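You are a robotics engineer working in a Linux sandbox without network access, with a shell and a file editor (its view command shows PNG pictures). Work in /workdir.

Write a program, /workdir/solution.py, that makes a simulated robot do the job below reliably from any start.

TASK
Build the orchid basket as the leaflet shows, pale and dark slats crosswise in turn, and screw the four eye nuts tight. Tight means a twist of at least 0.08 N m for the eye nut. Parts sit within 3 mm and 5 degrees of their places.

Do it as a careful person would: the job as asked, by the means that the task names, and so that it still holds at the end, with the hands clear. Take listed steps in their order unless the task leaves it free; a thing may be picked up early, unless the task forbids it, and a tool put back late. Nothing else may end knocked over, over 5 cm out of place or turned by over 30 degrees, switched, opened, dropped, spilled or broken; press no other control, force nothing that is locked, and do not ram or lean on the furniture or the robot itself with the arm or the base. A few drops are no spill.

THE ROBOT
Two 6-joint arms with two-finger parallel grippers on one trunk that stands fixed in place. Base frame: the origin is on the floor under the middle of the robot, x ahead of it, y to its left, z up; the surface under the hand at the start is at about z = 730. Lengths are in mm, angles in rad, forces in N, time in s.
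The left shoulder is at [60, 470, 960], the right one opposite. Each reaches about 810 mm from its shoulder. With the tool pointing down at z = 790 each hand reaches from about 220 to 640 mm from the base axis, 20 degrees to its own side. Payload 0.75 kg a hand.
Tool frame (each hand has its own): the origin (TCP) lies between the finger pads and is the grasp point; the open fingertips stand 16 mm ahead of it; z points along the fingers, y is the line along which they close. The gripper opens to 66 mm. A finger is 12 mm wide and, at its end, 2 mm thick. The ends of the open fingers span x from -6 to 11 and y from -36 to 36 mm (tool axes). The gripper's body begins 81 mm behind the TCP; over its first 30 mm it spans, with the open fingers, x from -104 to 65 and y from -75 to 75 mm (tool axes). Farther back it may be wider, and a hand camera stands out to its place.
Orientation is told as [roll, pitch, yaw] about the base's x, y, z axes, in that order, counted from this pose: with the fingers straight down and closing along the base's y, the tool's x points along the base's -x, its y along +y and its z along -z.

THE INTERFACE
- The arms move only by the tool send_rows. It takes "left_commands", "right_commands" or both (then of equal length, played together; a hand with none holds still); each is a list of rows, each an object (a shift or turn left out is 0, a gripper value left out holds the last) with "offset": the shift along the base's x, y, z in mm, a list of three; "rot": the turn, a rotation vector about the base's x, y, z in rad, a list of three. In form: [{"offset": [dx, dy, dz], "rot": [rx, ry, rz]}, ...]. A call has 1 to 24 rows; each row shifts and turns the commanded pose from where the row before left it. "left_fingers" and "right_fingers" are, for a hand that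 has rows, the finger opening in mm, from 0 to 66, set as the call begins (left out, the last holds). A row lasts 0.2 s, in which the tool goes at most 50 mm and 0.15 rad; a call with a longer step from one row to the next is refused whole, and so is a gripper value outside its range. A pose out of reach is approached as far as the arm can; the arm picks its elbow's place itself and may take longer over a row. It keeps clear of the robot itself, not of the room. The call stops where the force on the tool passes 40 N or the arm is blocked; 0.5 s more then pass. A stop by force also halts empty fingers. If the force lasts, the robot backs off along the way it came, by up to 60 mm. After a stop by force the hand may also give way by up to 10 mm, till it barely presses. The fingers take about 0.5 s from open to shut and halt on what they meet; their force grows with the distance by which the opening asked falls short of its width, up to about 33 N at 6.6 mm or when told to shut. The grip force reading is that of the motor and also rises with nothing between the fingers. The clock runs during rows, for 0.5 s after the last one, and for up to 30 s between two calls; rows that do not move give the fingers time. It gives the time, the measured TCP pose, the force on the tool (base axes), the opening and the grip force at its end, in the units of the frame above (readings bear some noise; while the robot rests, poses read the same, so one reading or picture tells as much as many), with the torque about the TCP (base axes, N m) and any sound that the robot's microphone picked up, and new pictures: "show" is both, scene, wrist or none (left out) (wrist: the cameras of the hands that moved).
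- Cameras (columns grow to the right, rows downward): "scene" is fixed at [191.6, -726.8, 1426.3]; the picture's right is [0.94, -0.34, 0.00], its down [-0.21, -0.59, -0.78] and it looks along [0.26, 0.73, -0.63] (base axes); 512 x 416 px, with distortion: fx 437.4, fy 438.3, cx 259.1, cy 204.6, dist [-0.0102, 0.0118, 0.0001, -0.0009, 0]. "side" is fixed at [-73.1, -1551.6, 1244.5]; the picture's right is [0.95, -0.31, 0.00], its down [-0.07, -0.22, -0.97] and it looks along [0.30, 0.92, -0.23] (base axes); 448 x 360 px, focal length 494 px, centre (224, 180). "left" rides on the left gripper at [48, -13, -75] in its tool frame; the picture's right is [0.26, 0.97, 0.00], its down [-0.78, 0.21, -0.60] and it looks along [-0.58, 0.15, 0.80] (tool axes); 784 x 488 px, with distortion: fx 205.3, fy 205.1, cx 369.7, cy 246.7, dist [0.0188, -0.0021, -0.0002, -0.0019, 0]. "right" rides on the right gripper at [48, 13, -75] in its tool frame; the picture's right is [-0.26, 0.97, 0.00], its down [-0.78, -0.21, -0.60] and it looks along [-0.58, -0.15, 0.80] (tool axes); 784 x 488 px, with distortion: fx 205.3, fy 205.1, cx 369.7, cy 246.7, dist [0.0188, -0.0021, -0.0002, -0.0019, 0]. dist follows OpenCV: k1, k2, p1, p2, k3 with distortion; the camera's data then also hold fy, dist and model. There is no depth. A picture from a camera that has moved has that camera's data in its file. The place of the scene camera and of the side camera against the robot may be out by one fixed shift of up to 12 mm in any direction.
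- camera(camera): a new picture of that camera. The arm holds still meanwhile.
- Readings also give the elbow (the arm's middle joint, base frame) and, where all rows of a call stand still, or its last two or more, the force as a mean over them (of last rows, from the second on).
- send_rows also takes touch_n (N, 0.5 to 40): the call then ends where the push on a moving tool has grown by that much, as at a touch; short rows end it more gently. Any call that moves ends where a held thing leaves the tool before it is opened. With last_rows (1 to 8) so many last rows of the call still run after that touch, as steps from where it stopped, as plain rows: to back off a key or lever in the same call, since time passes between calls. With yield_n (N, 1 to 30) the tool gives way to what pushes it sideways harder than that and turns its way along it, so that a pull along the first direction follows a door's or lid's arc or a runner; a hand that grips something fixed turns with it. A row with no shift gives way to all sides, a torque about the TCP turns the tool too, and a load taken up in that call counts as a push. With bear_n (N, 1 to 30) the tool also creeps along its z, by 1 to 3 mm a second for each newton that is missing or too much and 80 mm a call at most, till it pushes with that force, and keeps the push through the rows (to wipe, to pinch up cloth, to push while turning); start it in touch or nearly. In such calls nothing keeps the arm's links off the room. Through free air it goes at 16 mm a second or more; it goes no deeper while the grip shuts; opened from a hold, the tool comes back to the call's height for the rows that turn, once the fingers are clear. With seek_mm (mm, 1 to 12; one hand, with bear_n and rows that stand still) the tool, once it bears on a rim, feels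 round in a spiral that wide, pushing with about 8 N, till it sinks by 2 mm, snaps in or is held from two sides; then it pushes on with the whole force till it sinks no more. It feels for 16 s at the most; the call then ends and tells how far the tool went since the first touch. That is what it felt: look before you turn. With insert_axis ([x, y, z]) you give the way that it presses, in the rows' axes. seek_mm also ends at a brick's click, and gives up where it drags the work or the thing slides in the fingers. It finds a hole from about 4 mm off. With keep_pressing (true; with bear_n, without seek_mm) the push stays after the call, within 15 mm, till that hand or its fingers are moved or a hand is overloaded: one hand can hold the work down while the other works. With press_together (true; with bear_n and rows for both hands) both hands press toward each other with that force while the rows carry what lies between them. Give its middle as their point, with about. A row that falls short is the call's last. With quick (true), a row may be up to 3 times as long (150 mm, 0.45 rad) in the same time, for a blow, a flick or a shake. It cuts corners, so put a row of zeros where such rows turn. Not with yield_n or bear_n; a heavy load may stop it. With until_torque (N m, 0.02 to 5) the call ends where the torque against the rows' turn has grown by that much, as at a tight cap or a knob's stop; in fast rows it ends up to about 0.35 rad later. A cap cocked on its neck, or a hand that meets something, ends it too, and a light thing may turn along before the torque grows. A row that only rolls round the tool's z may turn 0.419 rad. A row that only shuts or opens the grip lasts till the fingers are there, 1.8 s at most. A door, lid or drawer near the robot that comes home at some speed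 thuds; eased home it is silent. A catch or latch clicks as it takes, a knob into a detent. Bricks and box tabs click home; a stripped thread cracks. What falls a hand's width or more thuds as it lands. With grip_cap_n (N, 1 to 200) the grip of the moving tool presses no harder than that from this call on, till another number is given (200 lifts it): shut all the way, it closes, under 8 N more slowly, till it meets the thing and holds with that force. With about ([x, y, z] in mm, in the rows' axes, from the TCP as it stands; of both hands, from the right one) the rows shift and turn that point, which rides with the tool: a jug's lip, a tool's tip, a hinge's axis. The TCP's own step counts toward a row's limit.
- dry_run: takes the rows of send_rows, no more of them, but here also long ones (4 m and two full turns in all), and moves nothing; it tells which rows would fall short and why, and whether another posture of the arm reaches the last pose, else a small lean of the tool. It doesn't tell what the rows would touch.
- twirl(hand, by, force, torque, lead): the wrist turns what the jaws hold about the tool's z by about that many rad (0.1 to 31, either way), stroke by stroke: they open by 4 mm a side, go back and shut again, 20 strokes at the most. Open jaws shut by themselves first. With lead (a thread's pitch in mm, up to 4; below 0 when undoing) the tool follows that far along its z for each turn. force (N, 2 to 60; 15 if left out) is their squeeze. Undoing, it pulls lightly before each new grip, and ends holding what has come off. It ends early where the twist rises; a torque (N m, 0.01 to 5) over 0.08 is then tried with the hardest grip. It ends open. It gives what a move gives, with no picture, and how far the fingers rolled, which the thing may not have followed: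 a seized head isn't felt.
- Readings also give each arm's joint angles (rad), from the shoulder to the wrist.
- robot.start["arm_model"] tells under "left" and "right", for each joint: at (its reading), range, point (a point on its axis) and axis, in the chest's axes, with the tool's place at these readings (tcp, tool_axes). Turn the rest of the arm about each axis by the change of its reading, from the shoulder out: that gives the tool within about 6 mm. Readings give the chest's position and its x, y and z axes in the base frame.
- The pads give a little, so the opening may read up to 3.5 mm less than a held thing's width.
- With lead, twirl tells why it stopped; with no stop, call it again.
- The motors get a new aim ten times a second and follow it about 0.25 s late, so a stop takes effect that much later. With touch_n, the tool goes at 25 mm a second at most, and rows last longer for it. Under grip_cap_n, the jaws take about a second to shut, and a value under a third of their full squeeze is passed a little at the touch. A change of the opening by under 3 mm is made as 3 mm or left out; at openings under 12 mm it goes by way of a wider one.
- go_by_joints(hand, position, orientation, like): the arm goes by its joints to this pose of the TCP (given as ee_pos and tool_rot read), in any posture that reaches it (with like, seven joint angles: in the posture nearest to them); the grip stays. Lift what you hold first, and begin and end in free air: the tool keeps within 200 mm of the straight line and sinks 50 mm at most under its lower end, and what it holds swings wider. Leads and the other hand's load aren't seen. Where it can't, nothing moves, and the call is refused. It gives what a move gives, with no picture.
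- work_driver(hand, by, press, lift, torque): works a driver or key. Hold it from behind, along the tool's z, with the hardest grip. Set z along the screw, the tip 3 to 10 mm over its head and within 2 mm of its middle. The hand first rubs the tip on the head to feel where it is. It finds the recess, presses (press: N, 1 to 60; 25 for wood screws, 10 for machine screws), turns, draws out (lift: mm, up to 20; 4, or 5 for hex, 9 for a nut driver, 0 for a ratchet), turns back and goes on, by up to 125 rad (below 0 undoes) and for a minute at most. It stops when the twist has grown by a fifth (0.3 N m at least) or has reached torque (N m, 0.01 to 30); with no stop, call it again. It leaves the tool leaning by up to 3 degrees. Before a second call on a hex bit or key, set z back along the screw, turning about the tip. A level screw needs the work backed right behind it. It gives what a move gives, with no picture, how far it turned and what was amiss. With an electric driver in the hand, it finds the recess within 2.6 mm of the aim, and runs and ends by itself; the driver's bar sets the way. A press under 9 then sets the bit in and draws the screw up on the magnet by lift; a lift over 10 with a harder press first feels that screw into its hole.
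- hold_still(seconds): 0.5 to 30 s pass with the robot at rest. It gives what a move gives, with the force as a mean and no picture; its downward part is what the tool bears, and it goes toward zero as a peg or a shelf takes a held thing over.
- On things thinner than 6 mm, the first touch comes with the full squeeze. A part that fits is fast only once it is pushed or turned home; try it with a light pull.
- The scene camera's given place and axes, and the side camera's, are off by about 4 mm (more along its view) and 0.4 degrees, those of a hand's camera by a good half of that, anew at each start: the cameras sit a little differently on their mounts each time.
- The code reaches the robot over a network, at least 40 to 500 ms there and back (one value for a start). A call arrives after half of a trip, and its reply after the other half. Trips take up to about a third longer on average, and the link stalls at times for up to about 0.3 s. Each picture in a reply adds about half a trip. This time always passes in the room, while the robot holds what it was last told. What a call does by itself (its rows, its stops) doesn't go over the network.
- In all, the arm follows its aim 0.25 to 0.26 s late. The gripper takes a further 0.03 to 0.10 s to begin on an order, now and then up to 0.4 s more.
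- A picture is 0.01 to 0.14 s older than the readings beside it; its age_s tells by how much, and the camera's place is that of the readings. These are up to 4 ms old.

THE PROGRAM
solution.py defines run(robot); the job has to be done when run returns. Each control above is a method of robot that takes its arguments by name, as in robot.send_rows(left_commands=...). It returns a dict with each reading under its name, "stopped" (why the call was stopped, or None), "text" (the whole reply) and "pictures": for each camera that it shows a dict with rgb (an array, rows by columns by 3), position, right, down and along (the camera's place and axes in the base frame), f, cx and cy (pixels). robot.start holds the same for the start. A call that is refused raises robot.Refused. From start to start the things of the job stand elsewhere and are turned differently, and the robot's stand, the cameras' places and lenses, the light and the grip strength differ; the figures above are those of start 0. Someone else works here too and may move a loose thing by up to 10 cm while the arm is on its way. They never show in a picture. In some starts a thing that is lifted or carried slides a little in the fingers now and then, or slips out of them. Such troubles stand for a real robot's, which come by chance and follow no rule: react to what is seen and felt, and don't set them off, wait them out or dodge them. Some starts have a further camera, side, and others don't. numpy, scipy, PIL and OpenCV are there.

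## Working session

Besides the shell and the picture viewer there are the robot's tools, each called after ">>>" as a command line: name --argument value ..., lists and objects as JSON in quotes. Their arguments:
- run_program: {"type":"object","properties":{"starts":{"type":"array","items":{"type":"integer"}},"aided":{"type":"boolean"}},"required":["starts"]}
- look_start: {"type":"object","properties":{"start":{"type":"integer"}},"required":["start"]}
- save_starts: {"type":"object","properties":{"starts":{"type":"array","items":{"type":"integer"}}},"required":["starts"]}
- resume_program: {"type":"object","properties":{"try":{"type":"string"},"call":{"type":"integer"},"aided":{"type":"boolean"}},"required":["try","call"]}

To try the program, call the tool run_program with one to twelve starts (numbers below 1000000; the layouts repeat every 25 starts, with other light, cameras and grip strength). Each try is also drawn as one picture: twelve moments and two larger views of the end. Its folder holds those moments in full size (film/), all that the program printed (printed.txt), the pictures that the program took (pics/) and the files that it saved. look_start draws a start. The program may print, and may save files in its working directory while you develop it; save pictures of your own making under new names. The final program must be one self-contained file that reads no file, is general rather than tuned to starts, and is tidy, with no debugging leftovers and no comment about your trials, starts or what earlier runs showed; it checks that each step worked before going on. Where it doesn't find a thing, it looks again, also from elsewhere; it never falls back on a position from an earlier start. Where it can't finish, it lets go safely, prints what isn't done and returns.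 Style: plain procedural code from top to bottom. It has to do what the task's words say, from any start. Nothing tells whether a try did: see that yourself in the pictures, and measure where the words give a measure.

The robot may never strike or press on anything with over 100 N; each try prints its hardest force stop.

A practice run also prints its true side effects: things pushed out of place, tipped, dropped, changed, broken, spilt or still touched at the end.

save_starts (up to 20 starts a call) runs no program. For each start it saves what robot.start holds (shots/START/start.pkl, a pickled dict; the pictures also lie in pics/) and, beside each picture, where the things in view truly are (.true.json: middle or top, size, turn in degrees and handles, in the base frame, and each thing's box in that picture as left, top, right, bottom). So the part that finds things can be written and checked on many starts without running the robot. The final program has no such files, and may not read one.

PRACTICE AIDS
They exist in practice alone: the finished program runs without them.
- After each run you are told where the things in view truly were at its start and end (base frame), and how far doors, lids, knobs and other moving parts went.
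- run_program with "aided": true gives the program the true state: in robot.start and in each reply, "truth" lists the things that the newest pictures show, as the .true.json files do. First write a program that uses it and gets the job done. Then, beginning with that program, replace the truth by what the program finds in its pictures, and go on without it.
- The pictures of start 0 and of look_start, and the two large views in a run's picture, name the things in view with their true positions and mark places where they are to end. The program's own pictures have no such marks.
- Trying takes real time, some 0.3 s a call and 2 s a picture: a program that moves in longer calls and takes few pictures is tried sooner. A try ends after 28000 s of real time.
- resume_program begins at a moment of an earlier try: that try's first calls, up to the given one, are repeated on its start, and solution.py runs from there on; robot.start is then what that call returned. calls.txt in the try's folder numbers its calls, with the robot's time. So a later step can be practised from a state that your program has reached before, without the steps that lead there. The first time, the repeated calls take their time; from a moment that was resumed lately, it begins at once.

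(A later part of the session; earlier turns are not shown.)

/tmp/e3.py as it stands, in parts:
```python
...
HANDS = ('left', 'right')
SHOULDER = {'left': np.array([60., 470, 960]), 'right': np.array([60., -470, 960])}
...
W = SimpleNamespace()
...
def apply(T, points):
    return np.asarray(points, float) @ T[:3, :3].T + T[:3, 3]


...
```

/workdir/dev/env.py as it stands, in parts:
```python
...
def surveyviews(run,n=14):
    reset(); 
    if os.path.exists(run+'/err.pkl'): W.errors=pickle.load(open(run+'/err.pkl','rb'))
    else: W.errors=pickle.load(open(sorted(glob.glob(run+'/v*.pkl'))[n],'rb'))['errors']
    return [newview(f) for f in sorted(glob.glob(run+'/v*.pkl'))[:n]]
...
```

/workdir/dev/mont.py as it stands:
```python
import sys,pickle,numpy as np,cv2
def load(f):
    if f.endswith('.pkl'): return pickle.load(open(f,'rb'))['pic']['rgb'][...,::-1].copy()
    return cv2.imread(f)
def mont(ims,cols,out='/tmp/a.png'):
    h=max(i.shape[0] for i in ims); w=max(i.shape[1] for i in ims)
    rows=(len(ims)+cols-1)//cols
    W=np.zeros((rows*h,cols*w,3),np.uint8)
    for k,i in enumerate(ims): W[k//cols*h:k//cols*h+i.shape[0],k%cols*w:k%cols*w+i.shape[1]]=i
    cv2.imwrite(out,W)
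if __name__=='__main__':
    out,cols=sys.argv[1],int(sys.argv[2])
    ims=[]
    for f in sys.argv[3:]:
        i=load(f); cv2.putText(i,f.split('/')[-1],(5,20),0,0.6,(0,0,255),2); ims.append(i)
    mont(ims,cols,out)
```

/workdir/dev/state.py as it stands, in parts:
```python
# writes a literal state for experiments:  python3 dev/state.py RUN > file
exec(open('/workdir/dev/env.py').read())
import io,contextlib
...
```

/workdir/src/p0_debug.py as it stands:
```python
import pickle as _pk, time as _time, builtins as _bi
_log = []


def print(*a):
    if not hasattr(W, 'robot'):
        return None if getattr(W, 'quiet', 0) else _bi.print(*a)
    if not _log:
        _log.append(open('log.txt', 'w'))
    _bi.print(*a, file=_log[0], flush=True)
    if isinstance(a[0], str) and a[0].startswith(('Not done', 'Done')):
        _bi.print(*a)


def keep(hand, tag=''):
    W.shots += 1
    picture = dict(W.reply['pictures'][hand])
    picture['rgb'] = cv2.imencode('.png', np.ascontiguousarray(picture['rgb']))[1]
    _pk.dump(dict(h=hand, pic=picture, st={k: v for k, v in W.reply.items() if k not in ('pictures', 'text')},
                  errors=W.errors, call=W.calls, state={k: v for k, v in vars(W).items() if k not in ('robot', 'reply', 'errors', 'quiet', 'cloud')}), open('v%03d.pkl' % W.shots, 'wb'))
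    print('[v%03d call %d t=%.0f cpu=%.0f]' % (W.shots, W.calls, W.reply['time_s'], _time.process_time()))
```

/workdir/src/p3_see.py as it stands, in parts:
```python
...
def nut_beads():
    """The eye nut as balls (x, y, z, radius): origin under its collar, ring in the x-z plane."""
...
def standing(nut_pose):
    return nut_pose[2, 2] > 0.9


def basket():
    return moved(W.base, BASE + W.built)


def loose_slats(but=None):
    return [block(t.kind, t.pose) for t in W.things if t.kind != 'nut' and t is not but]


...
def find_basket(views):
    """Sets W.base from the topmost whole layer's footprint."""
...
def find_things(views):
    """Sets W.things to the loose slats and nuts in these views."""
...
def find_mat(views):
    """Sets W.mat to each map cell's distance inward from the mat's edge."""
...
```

>>> run_program --starts '[15,16,17,18,19,21,22,23,24]'

```text
start 15: the program ran to its end; ended at 82 s after 23 calls; force stops 0; side effects: none; picture: runs/015_start15/film.png
truly, at the start (base frame, mm): basket base middle [543.0, 93.0, 798.0], turned 92.0 degrees; pale slat middle [570.0, 225.0, 746.0], turned 0.0 degrees; pale slat middle [570.0, -153.0, 746.0], turned 0.0 degrees; pale slat middle [481.0, 401.0, 746.0], turned 171.0 degrees; pale slat middle [422.0, 64.0, 746.0], turned -85.0 degrees; dark slat middle [608.0, -109.0, 746.0], turned 6.0 degrees; dark slat middle [570.0, 357.0, 746.0], turned 0.0 degrees; pale slat middle [385.0, -254.0, 746.0], turned 122.0 degrees; pale slat middle [570.0, 445.0, 746.0], turned 0.0 degrees; dark slat middle [348.0, 205.0, 746.0], turned 113.0 degrees; dark slat middle [570.0, 313.0, 746.0], turned 0.0 degrees; pale slat middle [570.0, -241.0, 746.0], turned 0.0 degrees; pale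 slat middle [570.0, 489.0, 746.0], turned 0.0 degrees; dark slat middle [570.0, 269.0, 746.0], turned 0.0 degrees; dark slat middle [570.0, -329.0, 746.0], turned 0.0 degrees; pale slat middle [570.0, -197.0, 746.0], turned 0.0 degrees
truly, at the end (base frame, mm): basket base middle [543.0, 93.0, 798.0], turned 92.0 degrees; pale slat middle [570.0, 225.0, 746.0], turned 0.0 degrees; pale slat middle [570.0, -153.0, 746.0], turned 0.0 degrees; pale slat middle [481.0, 401.0, 746.0], turned 171.0 degrees; pale slat middle [422.0, 64.0, 746.0], turned -85.0 degrees; dark slat middle [608.0, -109.0, 746.0], turned 6.0 degrees; dark slat middle [570.0, 357.0, 746.0], turned 0.0 degrees; pale slat middle [385.0, -254.0, 746.0], turned 122.0 degrees; pale slat middle [570.0, 445.0, 746.0], turned 0.0 degrees; dark slat middle [348.0, 205.0, 746.0], turned 113.0 degrees; dark slat middle [570.0, 313.0, 746.0], turned 0.0 degrees; pale slat middle [570.0, -241.0, 746.0], turned 0.0 degrees; pale slat middle [570.0, 489.0, 746.0], turned 0.0 degrees; dark slat middle [570.0, 269.0, 746.0], turned 0.0 degrees; dark slat middle [570.0, -329.0, 746.0], turned 0.0 degrees; pale slat middle [570.0, -197.0, 746.0], turned 0.0 degrees

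start 16: the program ran to its end; ended at 81 s after 23 calls; force stops 0; side effects: none; picture: runs/015_start16/film.png
truly, at the start (base frame, mm): basket base middle [490.0, 130.0, 798.0], turned -90.0 degrees; pale slat middle [411.0, 286.0, 746.0], turned 1.0 degrees; pale slat middle [520.0, -103.0, 746.0], turned 0.0 degrees; pale slat middle [520.0, 451.0, 746.0], turned 0.0 degrees; pale slat middle [357.0, 130.0, 746.0], turned -90.0 degrees; dark slat middle [520.0, -15.0, 746.0], turned 0.0 degrees; dark slat middle [520.0, 407.0, 746.0], turned 0.0 degrees; pale slat middle [346.0, -247.0, 746.0], turned 68.0 degrees; pale slat middle [520.0, 495.0, 746.0], turned 0.0 degrees; dark slat middle [313.0, 130.0, 746.0], turned -90.0 degrees; dark slat middle [520.0, 363.0, 746.0], turned 0.0 degrees; pale slat middle [520.0, -191.0, 746.0], turned 0.0 degrees; pale slat middle [520.0, 539.0, 746.0], turned 0.0 degrees; dark slat middle [520.0, 319.0, 746.0], turned 0.0 degrees; dark slat middle [520.0, -279.0, 746.0], turned 0.0 degrees; pale slat middle [520.0, -147.0, 746.0], turned 0.0 degrees
truly, at the end (base frame, mm): basket base middle [490.0, 130.0, 798.0], turned -90.0 degrees; pale slat middle [411.0, 286.0, 746.0], turned 1.0 degrees; pale slat middle [520.0, -103.0, 746.0], turned 0.0 degrees; pale slat middle [520.0, 451.0, 746.0], turned 0.0 degrees; pale slat middle [357.0, 130.0, 746.0], turned -90.0 degrees; dark slat middle [520.0, -15.0, 746.0], turned 0.0 degrees; dark slat middle [520.0, 407.0, 746.0], turned 0.0 degrees; pale slat middle [346.0, -247.0, 746.0], turned 68.0 degrees; pale slat middle [520.0, 495.0, 746.0], turned 0.0 degrees; dark slat middle [313.0, 130.0, 746.0], turned -90.0 degrees; dark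 slat middle [520.0, 363.0, 746.0], turned 0.0 degrees; pale slat middle [520.0, -191.0, 746.0], turned 0.0 degrees; pale slat middle [520.0, 539.0, 746.0], turned 0.0 degrees; dark slat middle [520.0, 319.0, 746.0], turned 0.0 degrees; dark slat middle [520.0, -279.0, 746.0], turned 0.0 degrees; pale slat middle [520.0, -147.0, 746.0], turned 0.0 degrees

start 17: the program ran to its end; ended at 79 s after 23 calls; force stops 0; side effects: none; picture: runs/015_start17/film.png
truly, at the start (base frame, mm): basket base middle [440.0, 30.0, 798.0], turned -90.0 degrees; pale slat middle [470.0, 175.0, 746.0], turned 0.0 degrees; pale slat middle [470.0, -203.0, 746.0], turned 0.0 degrees; pale slat middle [470.0, 351.0, 746.0], turned 0.0 degrees; pale slat middle [314.0, -44.0, 746.0], turned 78.0 degrees; dark slat middle [470.0, -115.0, 746.0], turned 0.0 degrees; dark slat middle [470.0, 307.0, 746.0], turned 0.0 degrees; pale slat middle [470.0, -159.0, 746.0], turned 0.0 degrees; pale slat middle [470.0, 395.0, 746.0], turned 0.0 degrees; dark slat middle [263.0, 30.0, 746.0], turned -90.0 degrees; dark slat middle [470.0, 263.0, 746.0], turned 0.0 degrees; pale slat middle [470.0, -291.0, 746.0], turned 0.0 degrees; pale slat middle [470.0, 439.0, 746.0], turned 0.0 degrees; dark slat middle [470.0, 219.0, 746.0], turned 0.0 degrees; dark slat middle [470.0, -379.0, 746.0], turned 0.0 degrees; pale slat middle [470.0, -247.0, 746.0], turned 0.0 degrees
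truly, at the end (base frame, mm): basket base middle [440.0, 30.0, 798.0], turned -90.0 degrees; pale slat middle [470.0, 175.0, 746.0], turned 0.0 degrees; pale slat middle [470.0, -203.0, 746.0], turned 0.0 degrees; pale slat middle [470.0, 351.0, 746.0], turned 0.0 degrees; pale slat middle [314.0, -44.0, 746.0], turned 78.0 degrees; dark slat middle [470.0, -115.0, 746.0], turned 0.0 degrees; dark slat middle [470.0, 307.0, 746.0], turned 0.0 degrees; pale slat middle [470.0, -159.0, 746.0], turned 0.0 degrees; pale slat middle [470.0, 395.0, 746.0], turned 0.0 degrees; dark slat middle [263.0, 30.0, 746.0], turned -90.0 degrees; dark slat middle [470.0, 263.0, 746.0], turned 0.0 degrees; pale slat middle [470.0, -291.0, 746.0], turned 0.0 degrees; pale slat middle [470.0, 439.0, 746.0], turned 0.0 degrees; dark slat middle [470.0, 219.0, 746.0], turned 0.0 degrees; dark slat middle [470.0, -379.0, 746.0], turned 0.0 degrees; pale slat middle [470.0, -247.0, 746.0], turned 0.0 degrees

start 18: the program ran to its end; ended at 76 s after 23 calls; force stops 0; side effects: none; picture: runs/015_start18/film.png
truly, at the start (base frame, mm): basket base middle [440.0, 80.0, 798.0], turned -90.0 degrees; pale slat middle [470.0, 225.0, 746.0], turned 0.0 degrees; pale slat middle [470.0, -153.0, 746.0], turned 0.0 degrees; pale slat middle [470.0, 401.0, 746.0], turned 0.0 degrees; pale slat middle [307.0, 80.0, 746.0], turned -90.0 degrees; dark slat middle [470.0, -65.0, 746.0], turned 0.0 degrees; dark slat middle [470.0, 357.0, 746.0], turned 0.0 degrees; pale slat middle [470.0, -109.0, 746.0], turned 0.0 degrees; pale slat middle [470.0, 445.0, 746.0], turned 0.0 degrees; dark slat middle [263.0, 80.0, 746.0], turned -90.0 degrees; dark slat middle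 [470.0, 313.0, 746.0], turned 0.0 degrees; pale slat middle [470.0, -241.0, 746.0], turned 0.0 degrees; pale slat middle [470.0, 489.0, 746.0], turned 0.0 degrees; dark slat middle [470.0, 269.0, 746.0], turned 0.0 degrees; dark slat middle [470.0, -329.0, 746.0], turned 0.0 degrees; pale slat middle [470.0, -197.0, 746.0], turned 0.0 degrees
truly, at the end (base frame, mm): basket base middle [440.0, 80.0, 798.0], turned -90.0 degrees; pale slat middle [470.0, 225.0, 746.0], turned 0.0 degrees; pale slat middle [470.0, -153.0, 746.0], turned 0.0 degrees; pale slat middle [470.0, 401.0, 746.0], turned 0.0 degrees; pale slat middle [307.0, 80.0, 746.0], turned -90.0 degrees; dark slat middle [470.0, -65.0, 746.0], turned 0.0 degrees; dark slat middle [470.0, 357.0, 746.0], turned 0.0 degrees; pale slat middle [470.0, -109.0, 746.0], turned 0.0 degrees; pale slat middle [470.0, 445.0, 746.0], turned 0.0 degrees; dark slat middle [263.0, 80.0, 746.0], turned -90.0 degrees; dark slat middle [470.0, 313.0, 746.0], turned 0.0 degrees; pale slat middle [470.0, -241.0, 746.0], turned 0.0 degrees; pale slat middle [470.0, 489.0, 746.0], turned 0.0 degrees; dark slat middle [470.0, 269.0, 746.0], turned 0.0 degrees; dark slat middle [470.0, -329.0, 746.0], turned 0.0 degrees; pale slat middle [470.0, -197.0, 746.0], turned 0.0 degrees

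start 19: the program ran to its end; ended at 76 s after 23 calls; force stops 0; side effects: none; picture: runs/015_start19/film.png
truly, at the start (base frame, mm): basket base middle [490.0, 30.0, 798.0], turned -90.0 degrees; pale slat middle [454.0, 152.0, 746.0], turned -7.0 degrees; pale slat middle [520.0, -203.0, 746.0], turned 0.0 degrees; pale slat middle [520.0, 351.0, 746.0], turned 0.0 degrees; pale slat middle [357.0, 30.0, 746.0], turned -90.0 degrees; dark slat middle [520.0, -115.0, 746.0], turned 0.0 degrees; dark slat middle [520.0, 307.0, 746.0], turned 0.0 degrees; pale slat middle [520.0, -159.0, 746.0], turned 0.0 degrees; pale slat middle [520.0, 395.0, 746.0], turned 0.0 degrees; dark slat middle [313.0, 30.0, 746.0], turned -90.0 degrees; dark slat middle [520.0, 263.0, 746.0], turned 0.0 degrees; pale slat middle [520.0, -291.0, 746.0], turned 0.0 degrees; pale slat middle [520.0, 439.0, 746.0], turned 0.0 degrees; dark slat middle [520.0, 219.0, 746.0], turned 0.0 degrees; dark slat middle [520.0, -379.0, 746.0], turned 0.0 degrees; pale slat middle [520.0, -247.0, 746.0], turned 0.0 degrees
truly, at the end (base frame, mm): basket base middle [490.0, 30.0, 798.0], turned -90.0 degrees; pale slat middle [454.0, 152.0, 746.0], turned -7.0 degrees; pale slat middle [520.0, -203.0, 746.0], turned 0.0 degrees; pale slat middle [520.0, 351.0, 746.0], turned 0.0 degrees; pale slat middle [357.0, 30.0, 746.0], turned -90.0 degrees; dark slat middle [520.0, -115.0, 746.0], turned 0.0 degrees; dark slat middle [520.0, 307.0, 746.0], turned 0.0 degrees; pale slat middle [520.0, -159.0, 746.0], turned 0.0 degrees; pale slat middle [520.0, 395.0, 746.0], turned 0.0 degrees; dark slat middle [313.0, 30.0, 746.0], turned -90.0 degrees; dark slat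 middle [520.0, 263.0, 746.0], turned 0.0 degrees; pale slat middle [520.0, -291.0, 746.0], turned 0.0 degrees; pale slat middle [520.0, 439.0, 746.0], turned 0.0 degrees; dark slat middle [520.0, 219.0, 746.0], turned 0.0 degrees; dark slat middle [520.0, -379.0, 746.0], turned 0.0 degrees; pale slat middle [520.0, -247.0, 746.0], turned 0.0 degrees

start 21: the program ran to its end; ended at 75 s after 23 calls; force stops 0; side effects: none; picture: runs/015_start21/film.png
truly, at the start (base frame, mm): basket base middle [540.0, 30.0, 798.0], turned -90.0 degrees; pale slat middle [525.0, 175.0, 746.0], turned 5.0 degrees; pale slat middle [570.0, -203.0, 746.0], turned 0.0 degrees; pale slat middle [570.0, 351.0, 746.0], turned 0.0 degrees; pale slat middle [407.0, 30.0, 746.0], turned -90.0 degrees; dark slat middle [570.0, -115.0, 746.0], turned 0.0 degrees; dark slat middle [570.0, 307.0, 746.0], turned 0.0 degrees; pale slat middle [570.0, -159.0, 746.0], turned 0.0 degrees; pale slat middle [570.0, 395.0, 746.0], turned 0.0 degrees; dark slat middle [354.0, 183.0, 746.0], turned -89.0 degrees; dark slat middle [597.0, 257.0, 746.0], turned 5.0 degrees; pale slat middle [570.0, -291.0, 746.0], turned 0.0 degrees; pale slat middle [570.0, 439.0, 746.0], turned 0.0 degrees; dark slat middle [570.0, 219.0, 746.0], turned 0.0 degrees; dark slat middle [570.0, -379.0, 746.0], turned 0.0 degrees; pale slat middle [570.0, -247.0, 746.0], turned 0.0 degrees
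truly, at the end (base frame, mm): basket base middle [540.0, 30.0, 798.0], turned -90.0 degrees; pale slat middle [525.0, 175.0, 746.0], turned 5.0 degrees; pale slat middle [570.0, -203.0, 746.0], turned 0.0 degrees; pale slat middle [570.0, 351.0, 746.0], turned 0.0 degrees; pale slat middle [407.0, 30.0, 746.0], turned -90.0 degrees; dark slat middle [570.0, -115.0, 746.0], turned 0.0 degrees; dark slat middle [570.0, 307.0, 746.0], turned 0.0 degrees; pale slat middle [570.0, -159.0, 746.0], turned 0.0 degrees; pale slat middle [570.0, 395.0, 746.0], turned 0.0 degrees; dark slat middle [354.0, 183.0, 746.0], turned -89.0 degrees; dark slat middle [597.0, 257.0, 746.0], turned 5.0 degrees; pale slat middle [570.0, -291.0, 746.0], turned 0.0 degrees; pale slat middle [570.0, 439.0, 746.0], turned 0.0 degrees; dark slat middle [570.0, 219.0, 746.0], turned 0.0 degrees; dark slat middle [570.0, -379.0, 746.0], turned 0.0 degrees; pale slat middle [570.0, -247.0, 746.0], turned 0.0 degrees

start 22: the program ran to its end; ended at 74 s after 23 calls; force stops 0; side effects: none; picture: runs/015_start22/film.png
truly, at the start (base frame, mm): basket base middle [540.0, 80.0, 798.0], turned -90.0 degrees; pale slat middle [570.0, 225.0, 746.0], turned 0.0 degrees; pale slat middle [570.0, -153.0, 746.0], turned 0.0 degrees; pale slat middle [570.0, 401.0, 746.0], turned 0.0 degrees; pale slat middle [407.0, 80.0, 746.0], turned -90.0 degrees; dark slat middle [462.0, -60.0, 746.0], turned 10.0 degrees; dark slat middle [570.0, 357.0, 746.0], turned 0.0 degrees; pale slat middle [570.0, -109.0, 746.0], turned 0.0 degrees; pale slat middle [570.0, 445.0, 746.0], turned 0.0 degrees; dark slat middle [363.0, 80.0, 746.0], turned -90.0 degrees; dark slat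 middle [570.0, 313.0, 746.0], turned 0.0 degrees; pale slat middle [570.0, -241.0, 746.0], turned 0.0 degrees; pale slat middle [570.0, 489.0, 746.0], turned 0.0 degrees; dark slat middle [570.0, 269.0, 746.0], turned 0.0 degrees; dark slat middle [570.0, -329.0, 746.0], turned 0.0 degrees; pale slat middle [570.0, -197.0, 746.0], turned 0.0 degrees
truly, at the end (base frame, mm): basket base middle [540.0, 80.0, 798.0], turned -90.0 degrees; pale slat middle [570.0, 225.0, 746.0], turned 0.0 degrees; pale slat middle [570.0, -153.0, 746.0], turned 0.0 degrees; pale slat middle [570.0, 401.0, 746.0], turned 0.0 degrees; pale slat middle [407.0, 80.0, 746.0], turned -90.0 degrees; dark slat middle [462.0, -60.0, 746.0], turned 10.0 degrees; dark slat middle [570.0, 357.0, 746.0], turned 0.0 degrees; pale slat middle [570.0, -109.0, 746.0], turned 0.0 degrees; pale slat middle [570.0, 445.0, 746.0], turned 0.0 degrees; dark slat middle [363.0, 80.0, 746.0], turned -90.0 degrees; dark slat middle [570.0, 313.0, 746.0], turned 0.0 degrees; pale slat middle [570.0, -241.0, 746.0], turned 0.0 degrees; pale slat middle [570.0, 489.0, 746.0], turned 0.0 degrees; dark slat middle [570.0, 269.0, 746.0], turned 0.0 degrees; dark slat middle [570.0, -329.0, 746.0], turned 0.0 degrees; pale slat middle [570.0, -197.0, 746.0], turned 0.0 degrees

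start 23: the program ran to its end; ended at 80 s after 23 calls; force stops 0; side effects: none; picture: runs/015_start23/film.png
truly, at the start (base frame, mm): basket base middle [490.0, 30.0, 798.0], turned -90.0 degrees; pale slat middle [520.0, 175.0, 746.0], turned 0.0 degrees; pale slat middle [520.0, -203.0, 746.0], turned 0.0 degrees; pale slat middle [520.0, 351.0, 746.0], turned 0.0 degrees; pale slat middle [384.0, -18.0, 746.0], turned -87.0 degrees; dark slat middle [520.0, -115.0, 746.0], turned 0.0 degrees; dark slat middle [520.0, 307.0, 746.0], turned 0.0 degrees; pale slat middle [520.0, -159.0, 746.0], turned 0.0 degrees; pale slat middle [545.0, 391.0, 746.0], turned 7.0 degrees; dark slat middle [313.0, 30.0, 746.0], turned -90.0 degrees; dark slat middle [520.0, 263.0, 746.0], turned 0.0 degrees; pale slat middle [520.0, -291.0, 746.0], turned 0.0 degrees; pale slat middle [478.0, 439.0, 746.0], turned 1.0 degrees; dark slat middle [520.0, 219.0, 746.0], turned 0.0 degrees; dark slat middle [520.0, -379.0, 746.0], turned 0.0 degrees; pale slat middle [387.0, -348.0, 746.0], turned 96.0 degrees
truly, at the end (base frame, mm): basket base middle [490.0, 30.0, 798.0], turned -90.0 degrees; pale slat middle [520.0, 175.0, 746.0], turned 0.0 degrees; pale slat middle [520.0, -203.0, 746.0], turned 0.0 degrees; pale slat middle [520.0, 351.0, 746.0], turned 0.0 degrees; pale slat middle [384.0, -18.0, 746.0], turned -87.0 degrees; dark slat middle [520.0, -115.0, 746.0], turned 0.0 degrees; dark slat middle [520.0, 307.0, 746.0], turned 0.0 degrees; pale slat middle [520.0, -159.0, 746.0], turned 0.0 degrees; pale slat middle [545.0, 391.0, 746.0], turned 7.0 degrees; dark slat middle [313.0, 30.0, 746.0], turned -90.0 degrees; dark slat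 middle [520.0, 263.0, 746.0], turned 0.0 degrees; pale slat middle [520.0, -291.0, 746.0], turned 0.0 degrees; pale slat middle [478.0, 439.0, 746.0], turned 1.0 degrees; dark slat middle [520.0, 219.0, 746.0], turned 0.0 degrees; dark slat middle [520.0, -379.0, 746.0], turned 0.0 degrees; pale slat middle [387.0, -348.0, 746.0], turned 96.0 degrees

start 24: the program ran to its end; ended at 72 s after 23 calls; force stops 0; side effects: none; picture: runs/015_start24/film.png
truly, at the start (base frame, mm): basket base middle [490.0, 30.0, 798.0], turned -90.0 degrees; pale slat middle [520.0, 175.0, 746.0], turned 0.0 degrees; pale slat middle [520.0, -203.0, 746.0], turned 0.0 degrees; pale slat middle [520.0, 351.0, 746.0], turned 0.0 degrees; pale slat middle [357.0, 30.0, 746.0], turned -90.0 degrees; dark slat middle [467.0, -93.0, 746.0], turned -4.0 degrees; dark slat middle [520.0, 307.0, 746.0], turned 0.0 degrees; pale slat middle [520.0, -159.0, 746.0], turned 0.0 degrees; pale slat middle [520.0, 395.0, 746.0], turned 0.0 degrees; dark slat middle [301.0, 92.0, 746.0], turned -84.0 degrees; dark slat middle [520.0, 263.0, 746.0], turned 0.0 degrees; pale slat middle [520.0, -291.0, 746.0], turned 0.0 degrees; pale slat middle [520.0, 439.0, 746.0], turned 0.0 degrees; dark slat middle [520.0, 219.0, 746.0], turned 0.0 degrees; dark slat middle [520.0, -379.0, 746.0], turned 0.0 degrees; pale slat middle [520.0, -247.0, 746.0], turned 0.0 degrees
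truly, at the end (base frame, mm): basket base middle [490.0, 30.0, 798.0], turned -90.0 degrees; pale slat middle [520.0, 175.0, 746.0], turned 0.0 degrees; pale slat middle [520.0, -203.0, 746.0], turned 0.0 degrees; pale slat middle [520.0, 351.0, 746.0], turned 0.0 degrees; pale slat middle [357.0, 30.0, 746.0], turned -90.0 degrees; dark slat middle [467.0, -93.0, 746.0], turned -4.0 degrees; dark slat middle [520.0, 307.0, 746.0], turned 0.0 degrees; pale slat middle [520.0, -159.0, 746.0], turned 0.0 degrees; pale slat middle [520.0, 395.0, 746.0], turned 0.0 degrees; dark slat middle [301.0, 92.0, 746.0], turned -84.0 degrees; dark slat middle [520.0, 263.0, 746.0], turned 0.0 degrees; pale slat middle [520.0, -291.0, 746.0], turned 0.0 degrees; pale slat middle [520.0, 439.0, 746.0], turned 0.0 degrees; dark slat middle [520.0, 219.0, 746.0], turned 0.0 degrees; dark slat middle [520.0, -379.0, 746.0], turned 0.0 degrees; pale slat middle [520.0, -247.0, 746.0], turned 0.0 degrees
```

```bash
cd /workdir; mkdir -p states; for d in runs/014_start* runs/015_start*; do n=${d##*start}; cp $d/state.pkl states/$n.pkl; done; for d in runs/015_start*; do echo $d $(grep misfit $d/log.txt) $(tail -1 $d/log.txt); done
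cat > /tmp/t2.py <<'EOF'
exec(open('/workdir/dev/env.py').read())
W.quiet=1
for n in (0,3,9,20):
    vs=surveyviews('/workdir/runs/008_start%d'%n); W.built=[]
    find_mat(vs); find_basket(vs); find_things(vs)
    pickle.dump({k:getattr(W,k) for k in('errors','cast','base','things','mat')},open('/workdir/states/%d.pkl'%n,'wb'))
EOF
python3 /tmp/t2.py
cat > dev/top.py <<'EOF'
def topdraw(s=0.42,extra=()):
    im=np.full((int(600*s),int(1120*s),3),235,np.uint8)
    f=lambda p:np.c_[(620-np.atleast_2d(p)[:,1])*s,(740-np.atleast_2d(p)[:,0])*s].round().astype(np.int32)
    def box(b,c):
        cv2.fillPoly(im,[f(apply(b.pose,np.array([[-1,-1,0],[1,-1,0],[1,1,0],[-1,1,0]])*b.half))],c)
    box(W.mat,(200,190,160))
    col={'pale':(130,200,240),'dark':(40,50,110)}
    for b in basket()+loose_slats(): box(b,col[b.kind])
    for t in W.things:
        if t.kind=='nut':
            for p in f(apply(t.pose,nut_beads()[:,:3])): cv2.circle(im,tuple(map(int,p)),1,(0,0,255) if standing(t.pose) else (0,140,0),-1)
    for h in HANDS: cv2.circle(im,tuple(map(int,f(SHOULDER[h])[0])),int(578*s),(120,120,120),1)
    cv2.line(im,(0,int(560*s)),(2000,int(560*s)),(0,0,0),1)
    return im
def load(n):
    vars(W).update(pickle.load(open('/workdir/states/%d.pkl'%n,'rb'))); W.built=[]
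EOF
cat > /tmp/t3.py <<'EOF'
exec(open('/workdir/dev/env.py').read()); exec(open('/workdir/dev/top.py').read())
ims=[]
for n in range(25):
    load(n); im=topdraw(0.34); cv2.putText(im,str(n),(3,16),0,.6,(0,0,0),2); ims.append(im)
    c=apply(W.mat.pose,np.array([[-1,-1,0],[1,1,0]])*W.mat.half); print(n,W.base[:2,3].round(),np.sort(c[:,0]).round(),np.sort(c[:,1]).round(),end=' | ')
ims+=[ims[0]*0]*3
cv2.imwrite('/tmp/a.png',np.vstack([np.hstack(ims[i:i+4]) for i in range(0,28,4)]))
EOF
python3 /tmp/t3.py
```

```text
runs/015_start15 misfit 0.16708411362552889 [10, 6, 4]
runs/015_start16 misfit 0.2462962512712879 [10, 6, 4]
runs/015_start17 misfit 0.18059033630132704 [10, 6, 4]
runs/015_start18 misfit 0.23680602456162164 [10, 6, 4]
runs/015_start19 misfit 0.1999051003129234 [10, 6, 4]
runs/015_start21 misfit 0.1913674661277447 [10, 7, 4]
runs/015_start22 misfit 0.2127191069763657 [10, 6, 4]
runs/015_start23 misfit 0.2350464676357914 [10, 6, 4]
runs/015_start24 misfit 0.2512103063424101 [10, 6, 4]Traceback (most recent call last):
  File "/tmp/t3.py", line 5, in <module>
    c=apply(W.mat.pose,np.array([[-1,-1,0],[1,1,0]])*W.mat.half); print(n,W.base[:2,3].round(),np.sort(c[:,0]).round(),np.sort(c[:,1]).round(),end=' | ')
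                                                                  ~~~~~^^^^^^^^^^^^^^^^^^^^^^^^^^^^^^^^^^^^^^^^^^^^^^^^^^^^^^^^^^^^^^^^^^^^^^^^^^^^^^^^^^
TypeError: print() got an unexpected keyword argument 'end'
```

View /tmp/a.png

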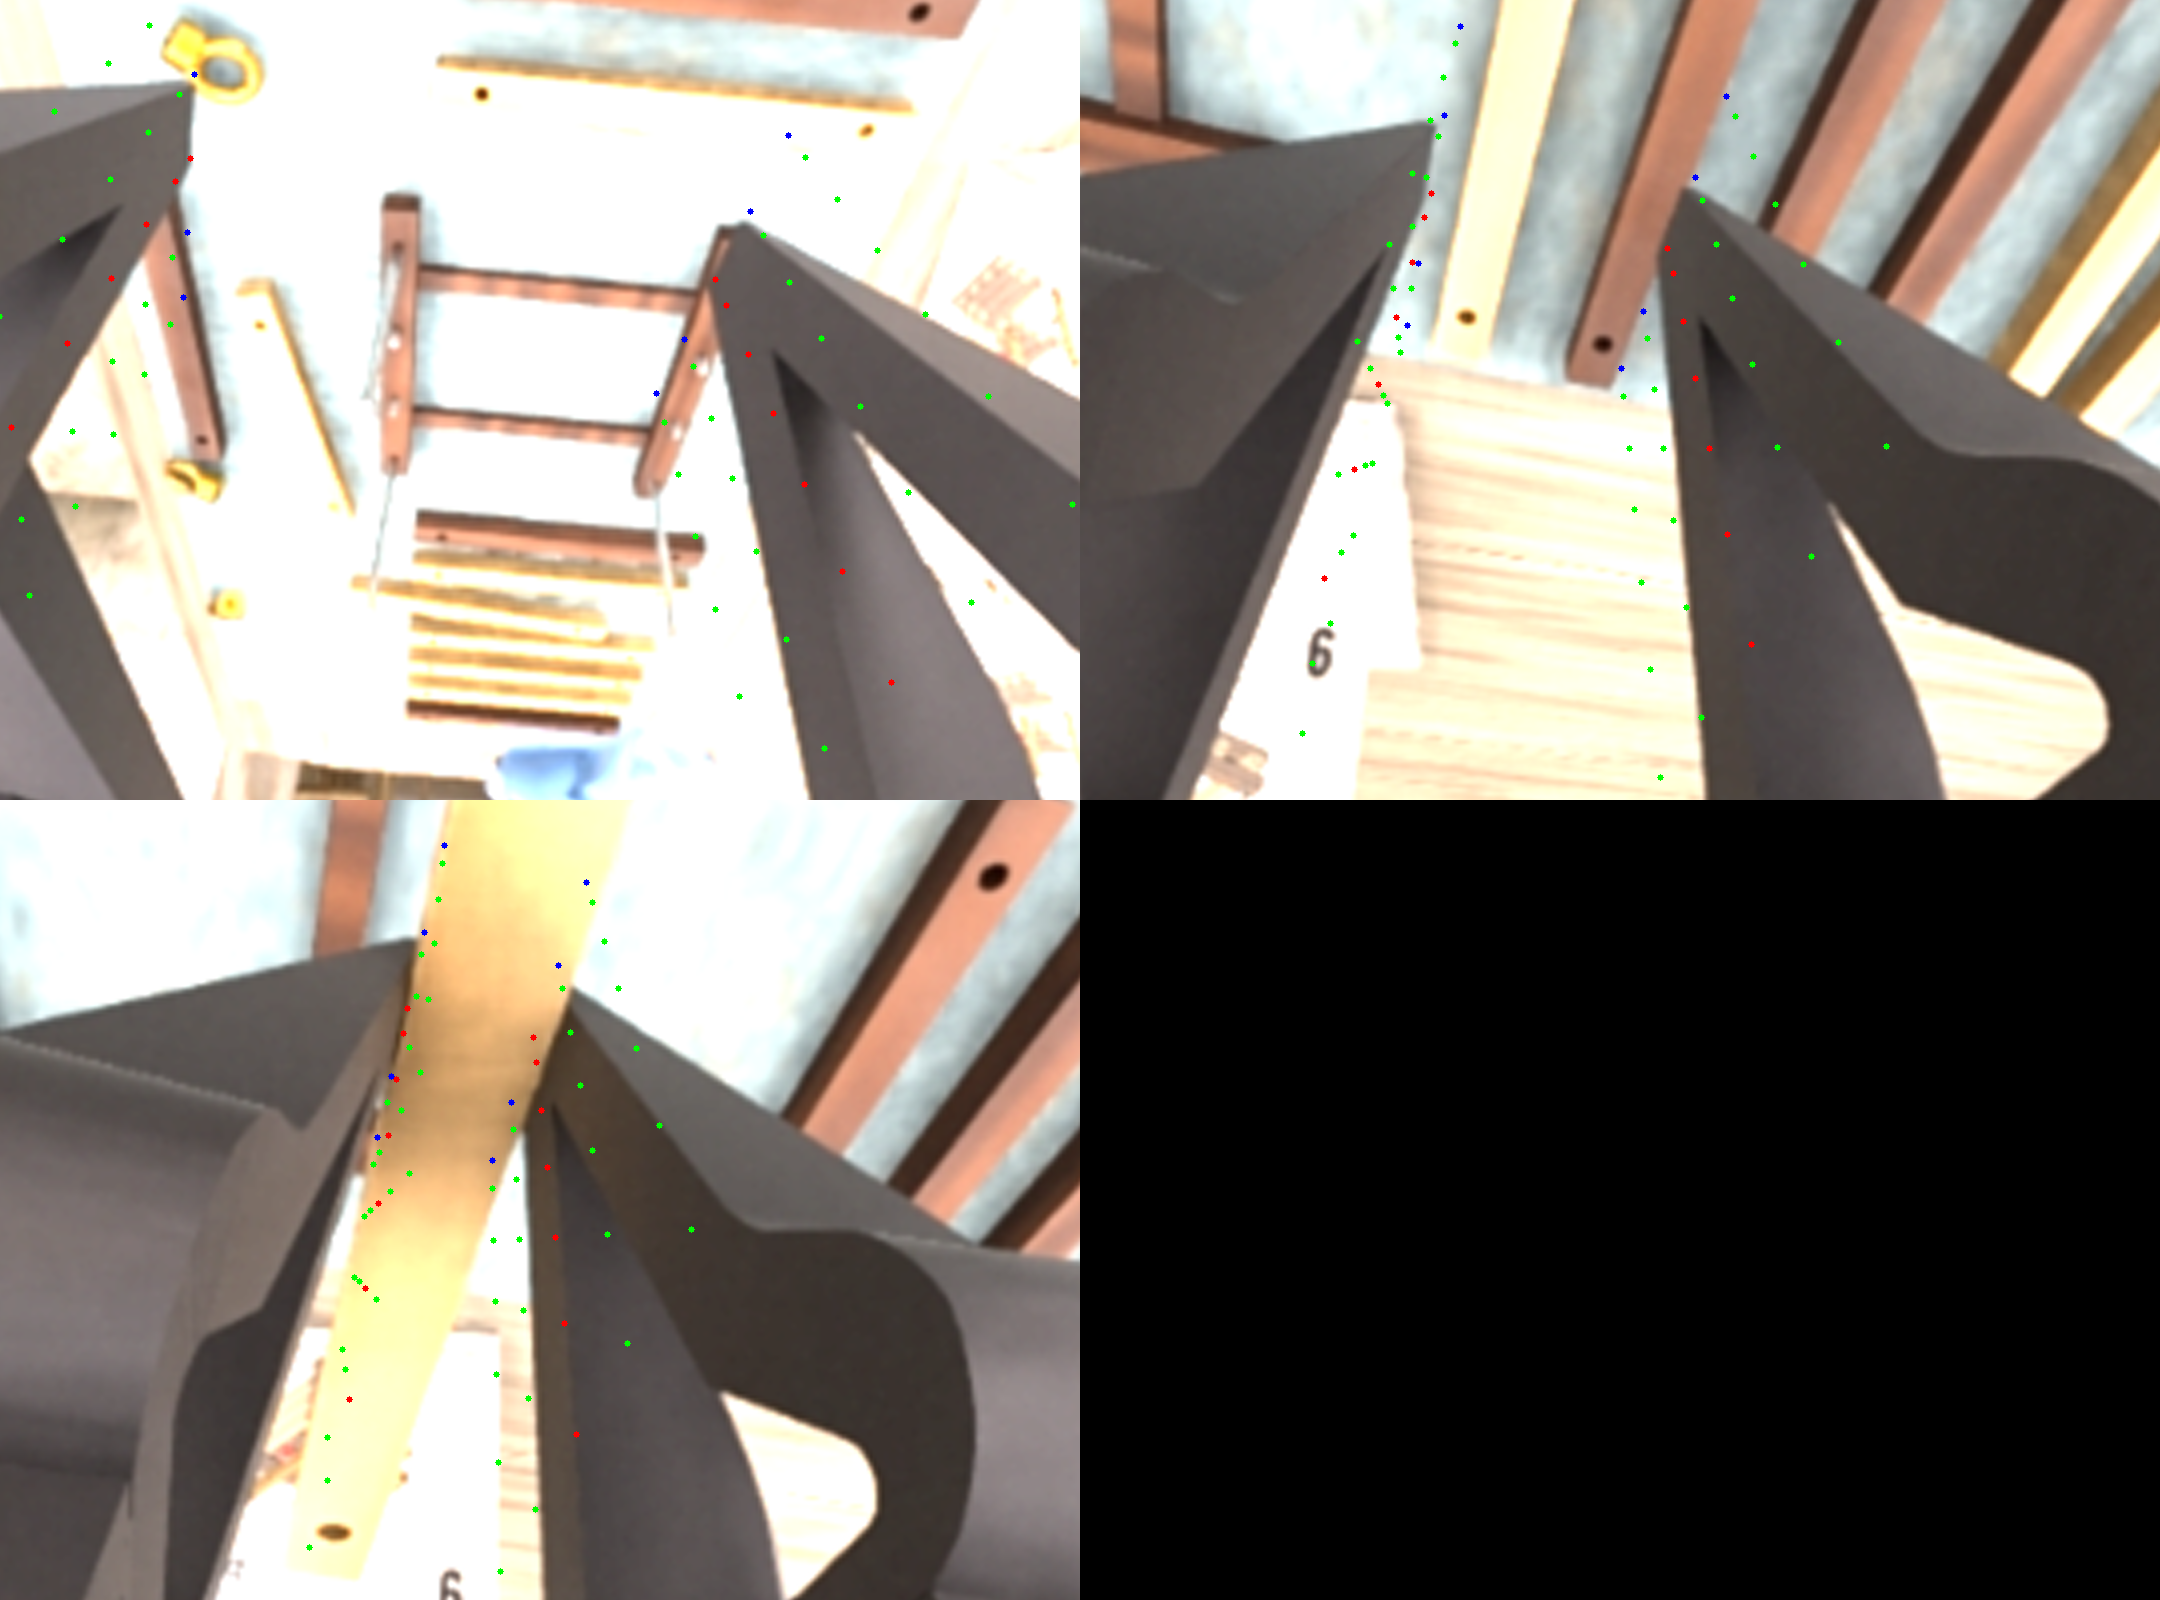

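```bash
cd /workdir; sed -i 's/^def print(\*a):/def print(*a, **k):/; s/else _bi.print(\*a)$/else _bi.print(*a, **k)/' src/p0_debug.py; python3 /tmp/t3.py; echo; grep -h dark runs/015_start21/log.txt
```

```text
0 [496.  35.] [296. 623.] [-397.  465.] | 1 [540.  79.] [336. 672.] [-350.  506.] | 2 [489.  36.] [290. 618.] [-395.  467.] | 3 [500.  33.] [289. 624.] [-399.  456.] | 4 [390.  26.] [184. 608.] [-542.  456.] | 5 [533.  36.] [333. 662.] [-399.  465.] | 6 [441.  81.] [258. 564.] [-513.  545.] | 7 [487.  84.] [285. 617.] [-346.  514.] | 8 [491.  26.] [288. 624.] [-405.  457.] | 9 [440.  31.] [236. 572.] [-398.  458.] | 10 [478.  34.] [284. 620.] [-404.  458.] | 11 [496.  76.] [294. 626.] [-354.  506.] | 12 [496. 127.] [294. 626.] [-302.  555.] | 13 [496.  28.] [293. 628.] [-401.  458.] | 14 [435.  82.] [232. 568.] [-349.  511.] | 15 [550.  94.] [342. 680.] [-348.  510.] | 16 [487. 132.] [291. 696.] [-409.  566.] | 17 [437.  28.] [234. 570.] [-400.  456.] | 18 [439.  74.] [236. 575.] [-491.  513.] | 19 [492.  29.] [288. 624.] [-400.  458.] | 20 [488.  35.] [290. 615.] [-398.  466.] | 21 [545.  32.] [340. 676.] [-398.  460.] | 22 [543.  81.] [336. 674.] [-350.  508.] | 23 [487.  30.] [284. 620.] [-402.  458.] | 24 [493.  21.] [296. 619.] [-412.  453.] | 
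dark [574.24 309.43 746.  ] 0.0 0.92
dark [574.3  221.62 745.99] 0.0 0.98
dark [601.3  259.63 745.98] 4.9 0.99
dark [ 575.34 -376.58  745.75] 0.2 0.95
dark [358.49 185.51 745.96] 90.7 0.98
dark [ 575.12 -112.84  745.85] -0.1 0.87
dark [744.81 271.23 746.  ] 4.3 0.7
```

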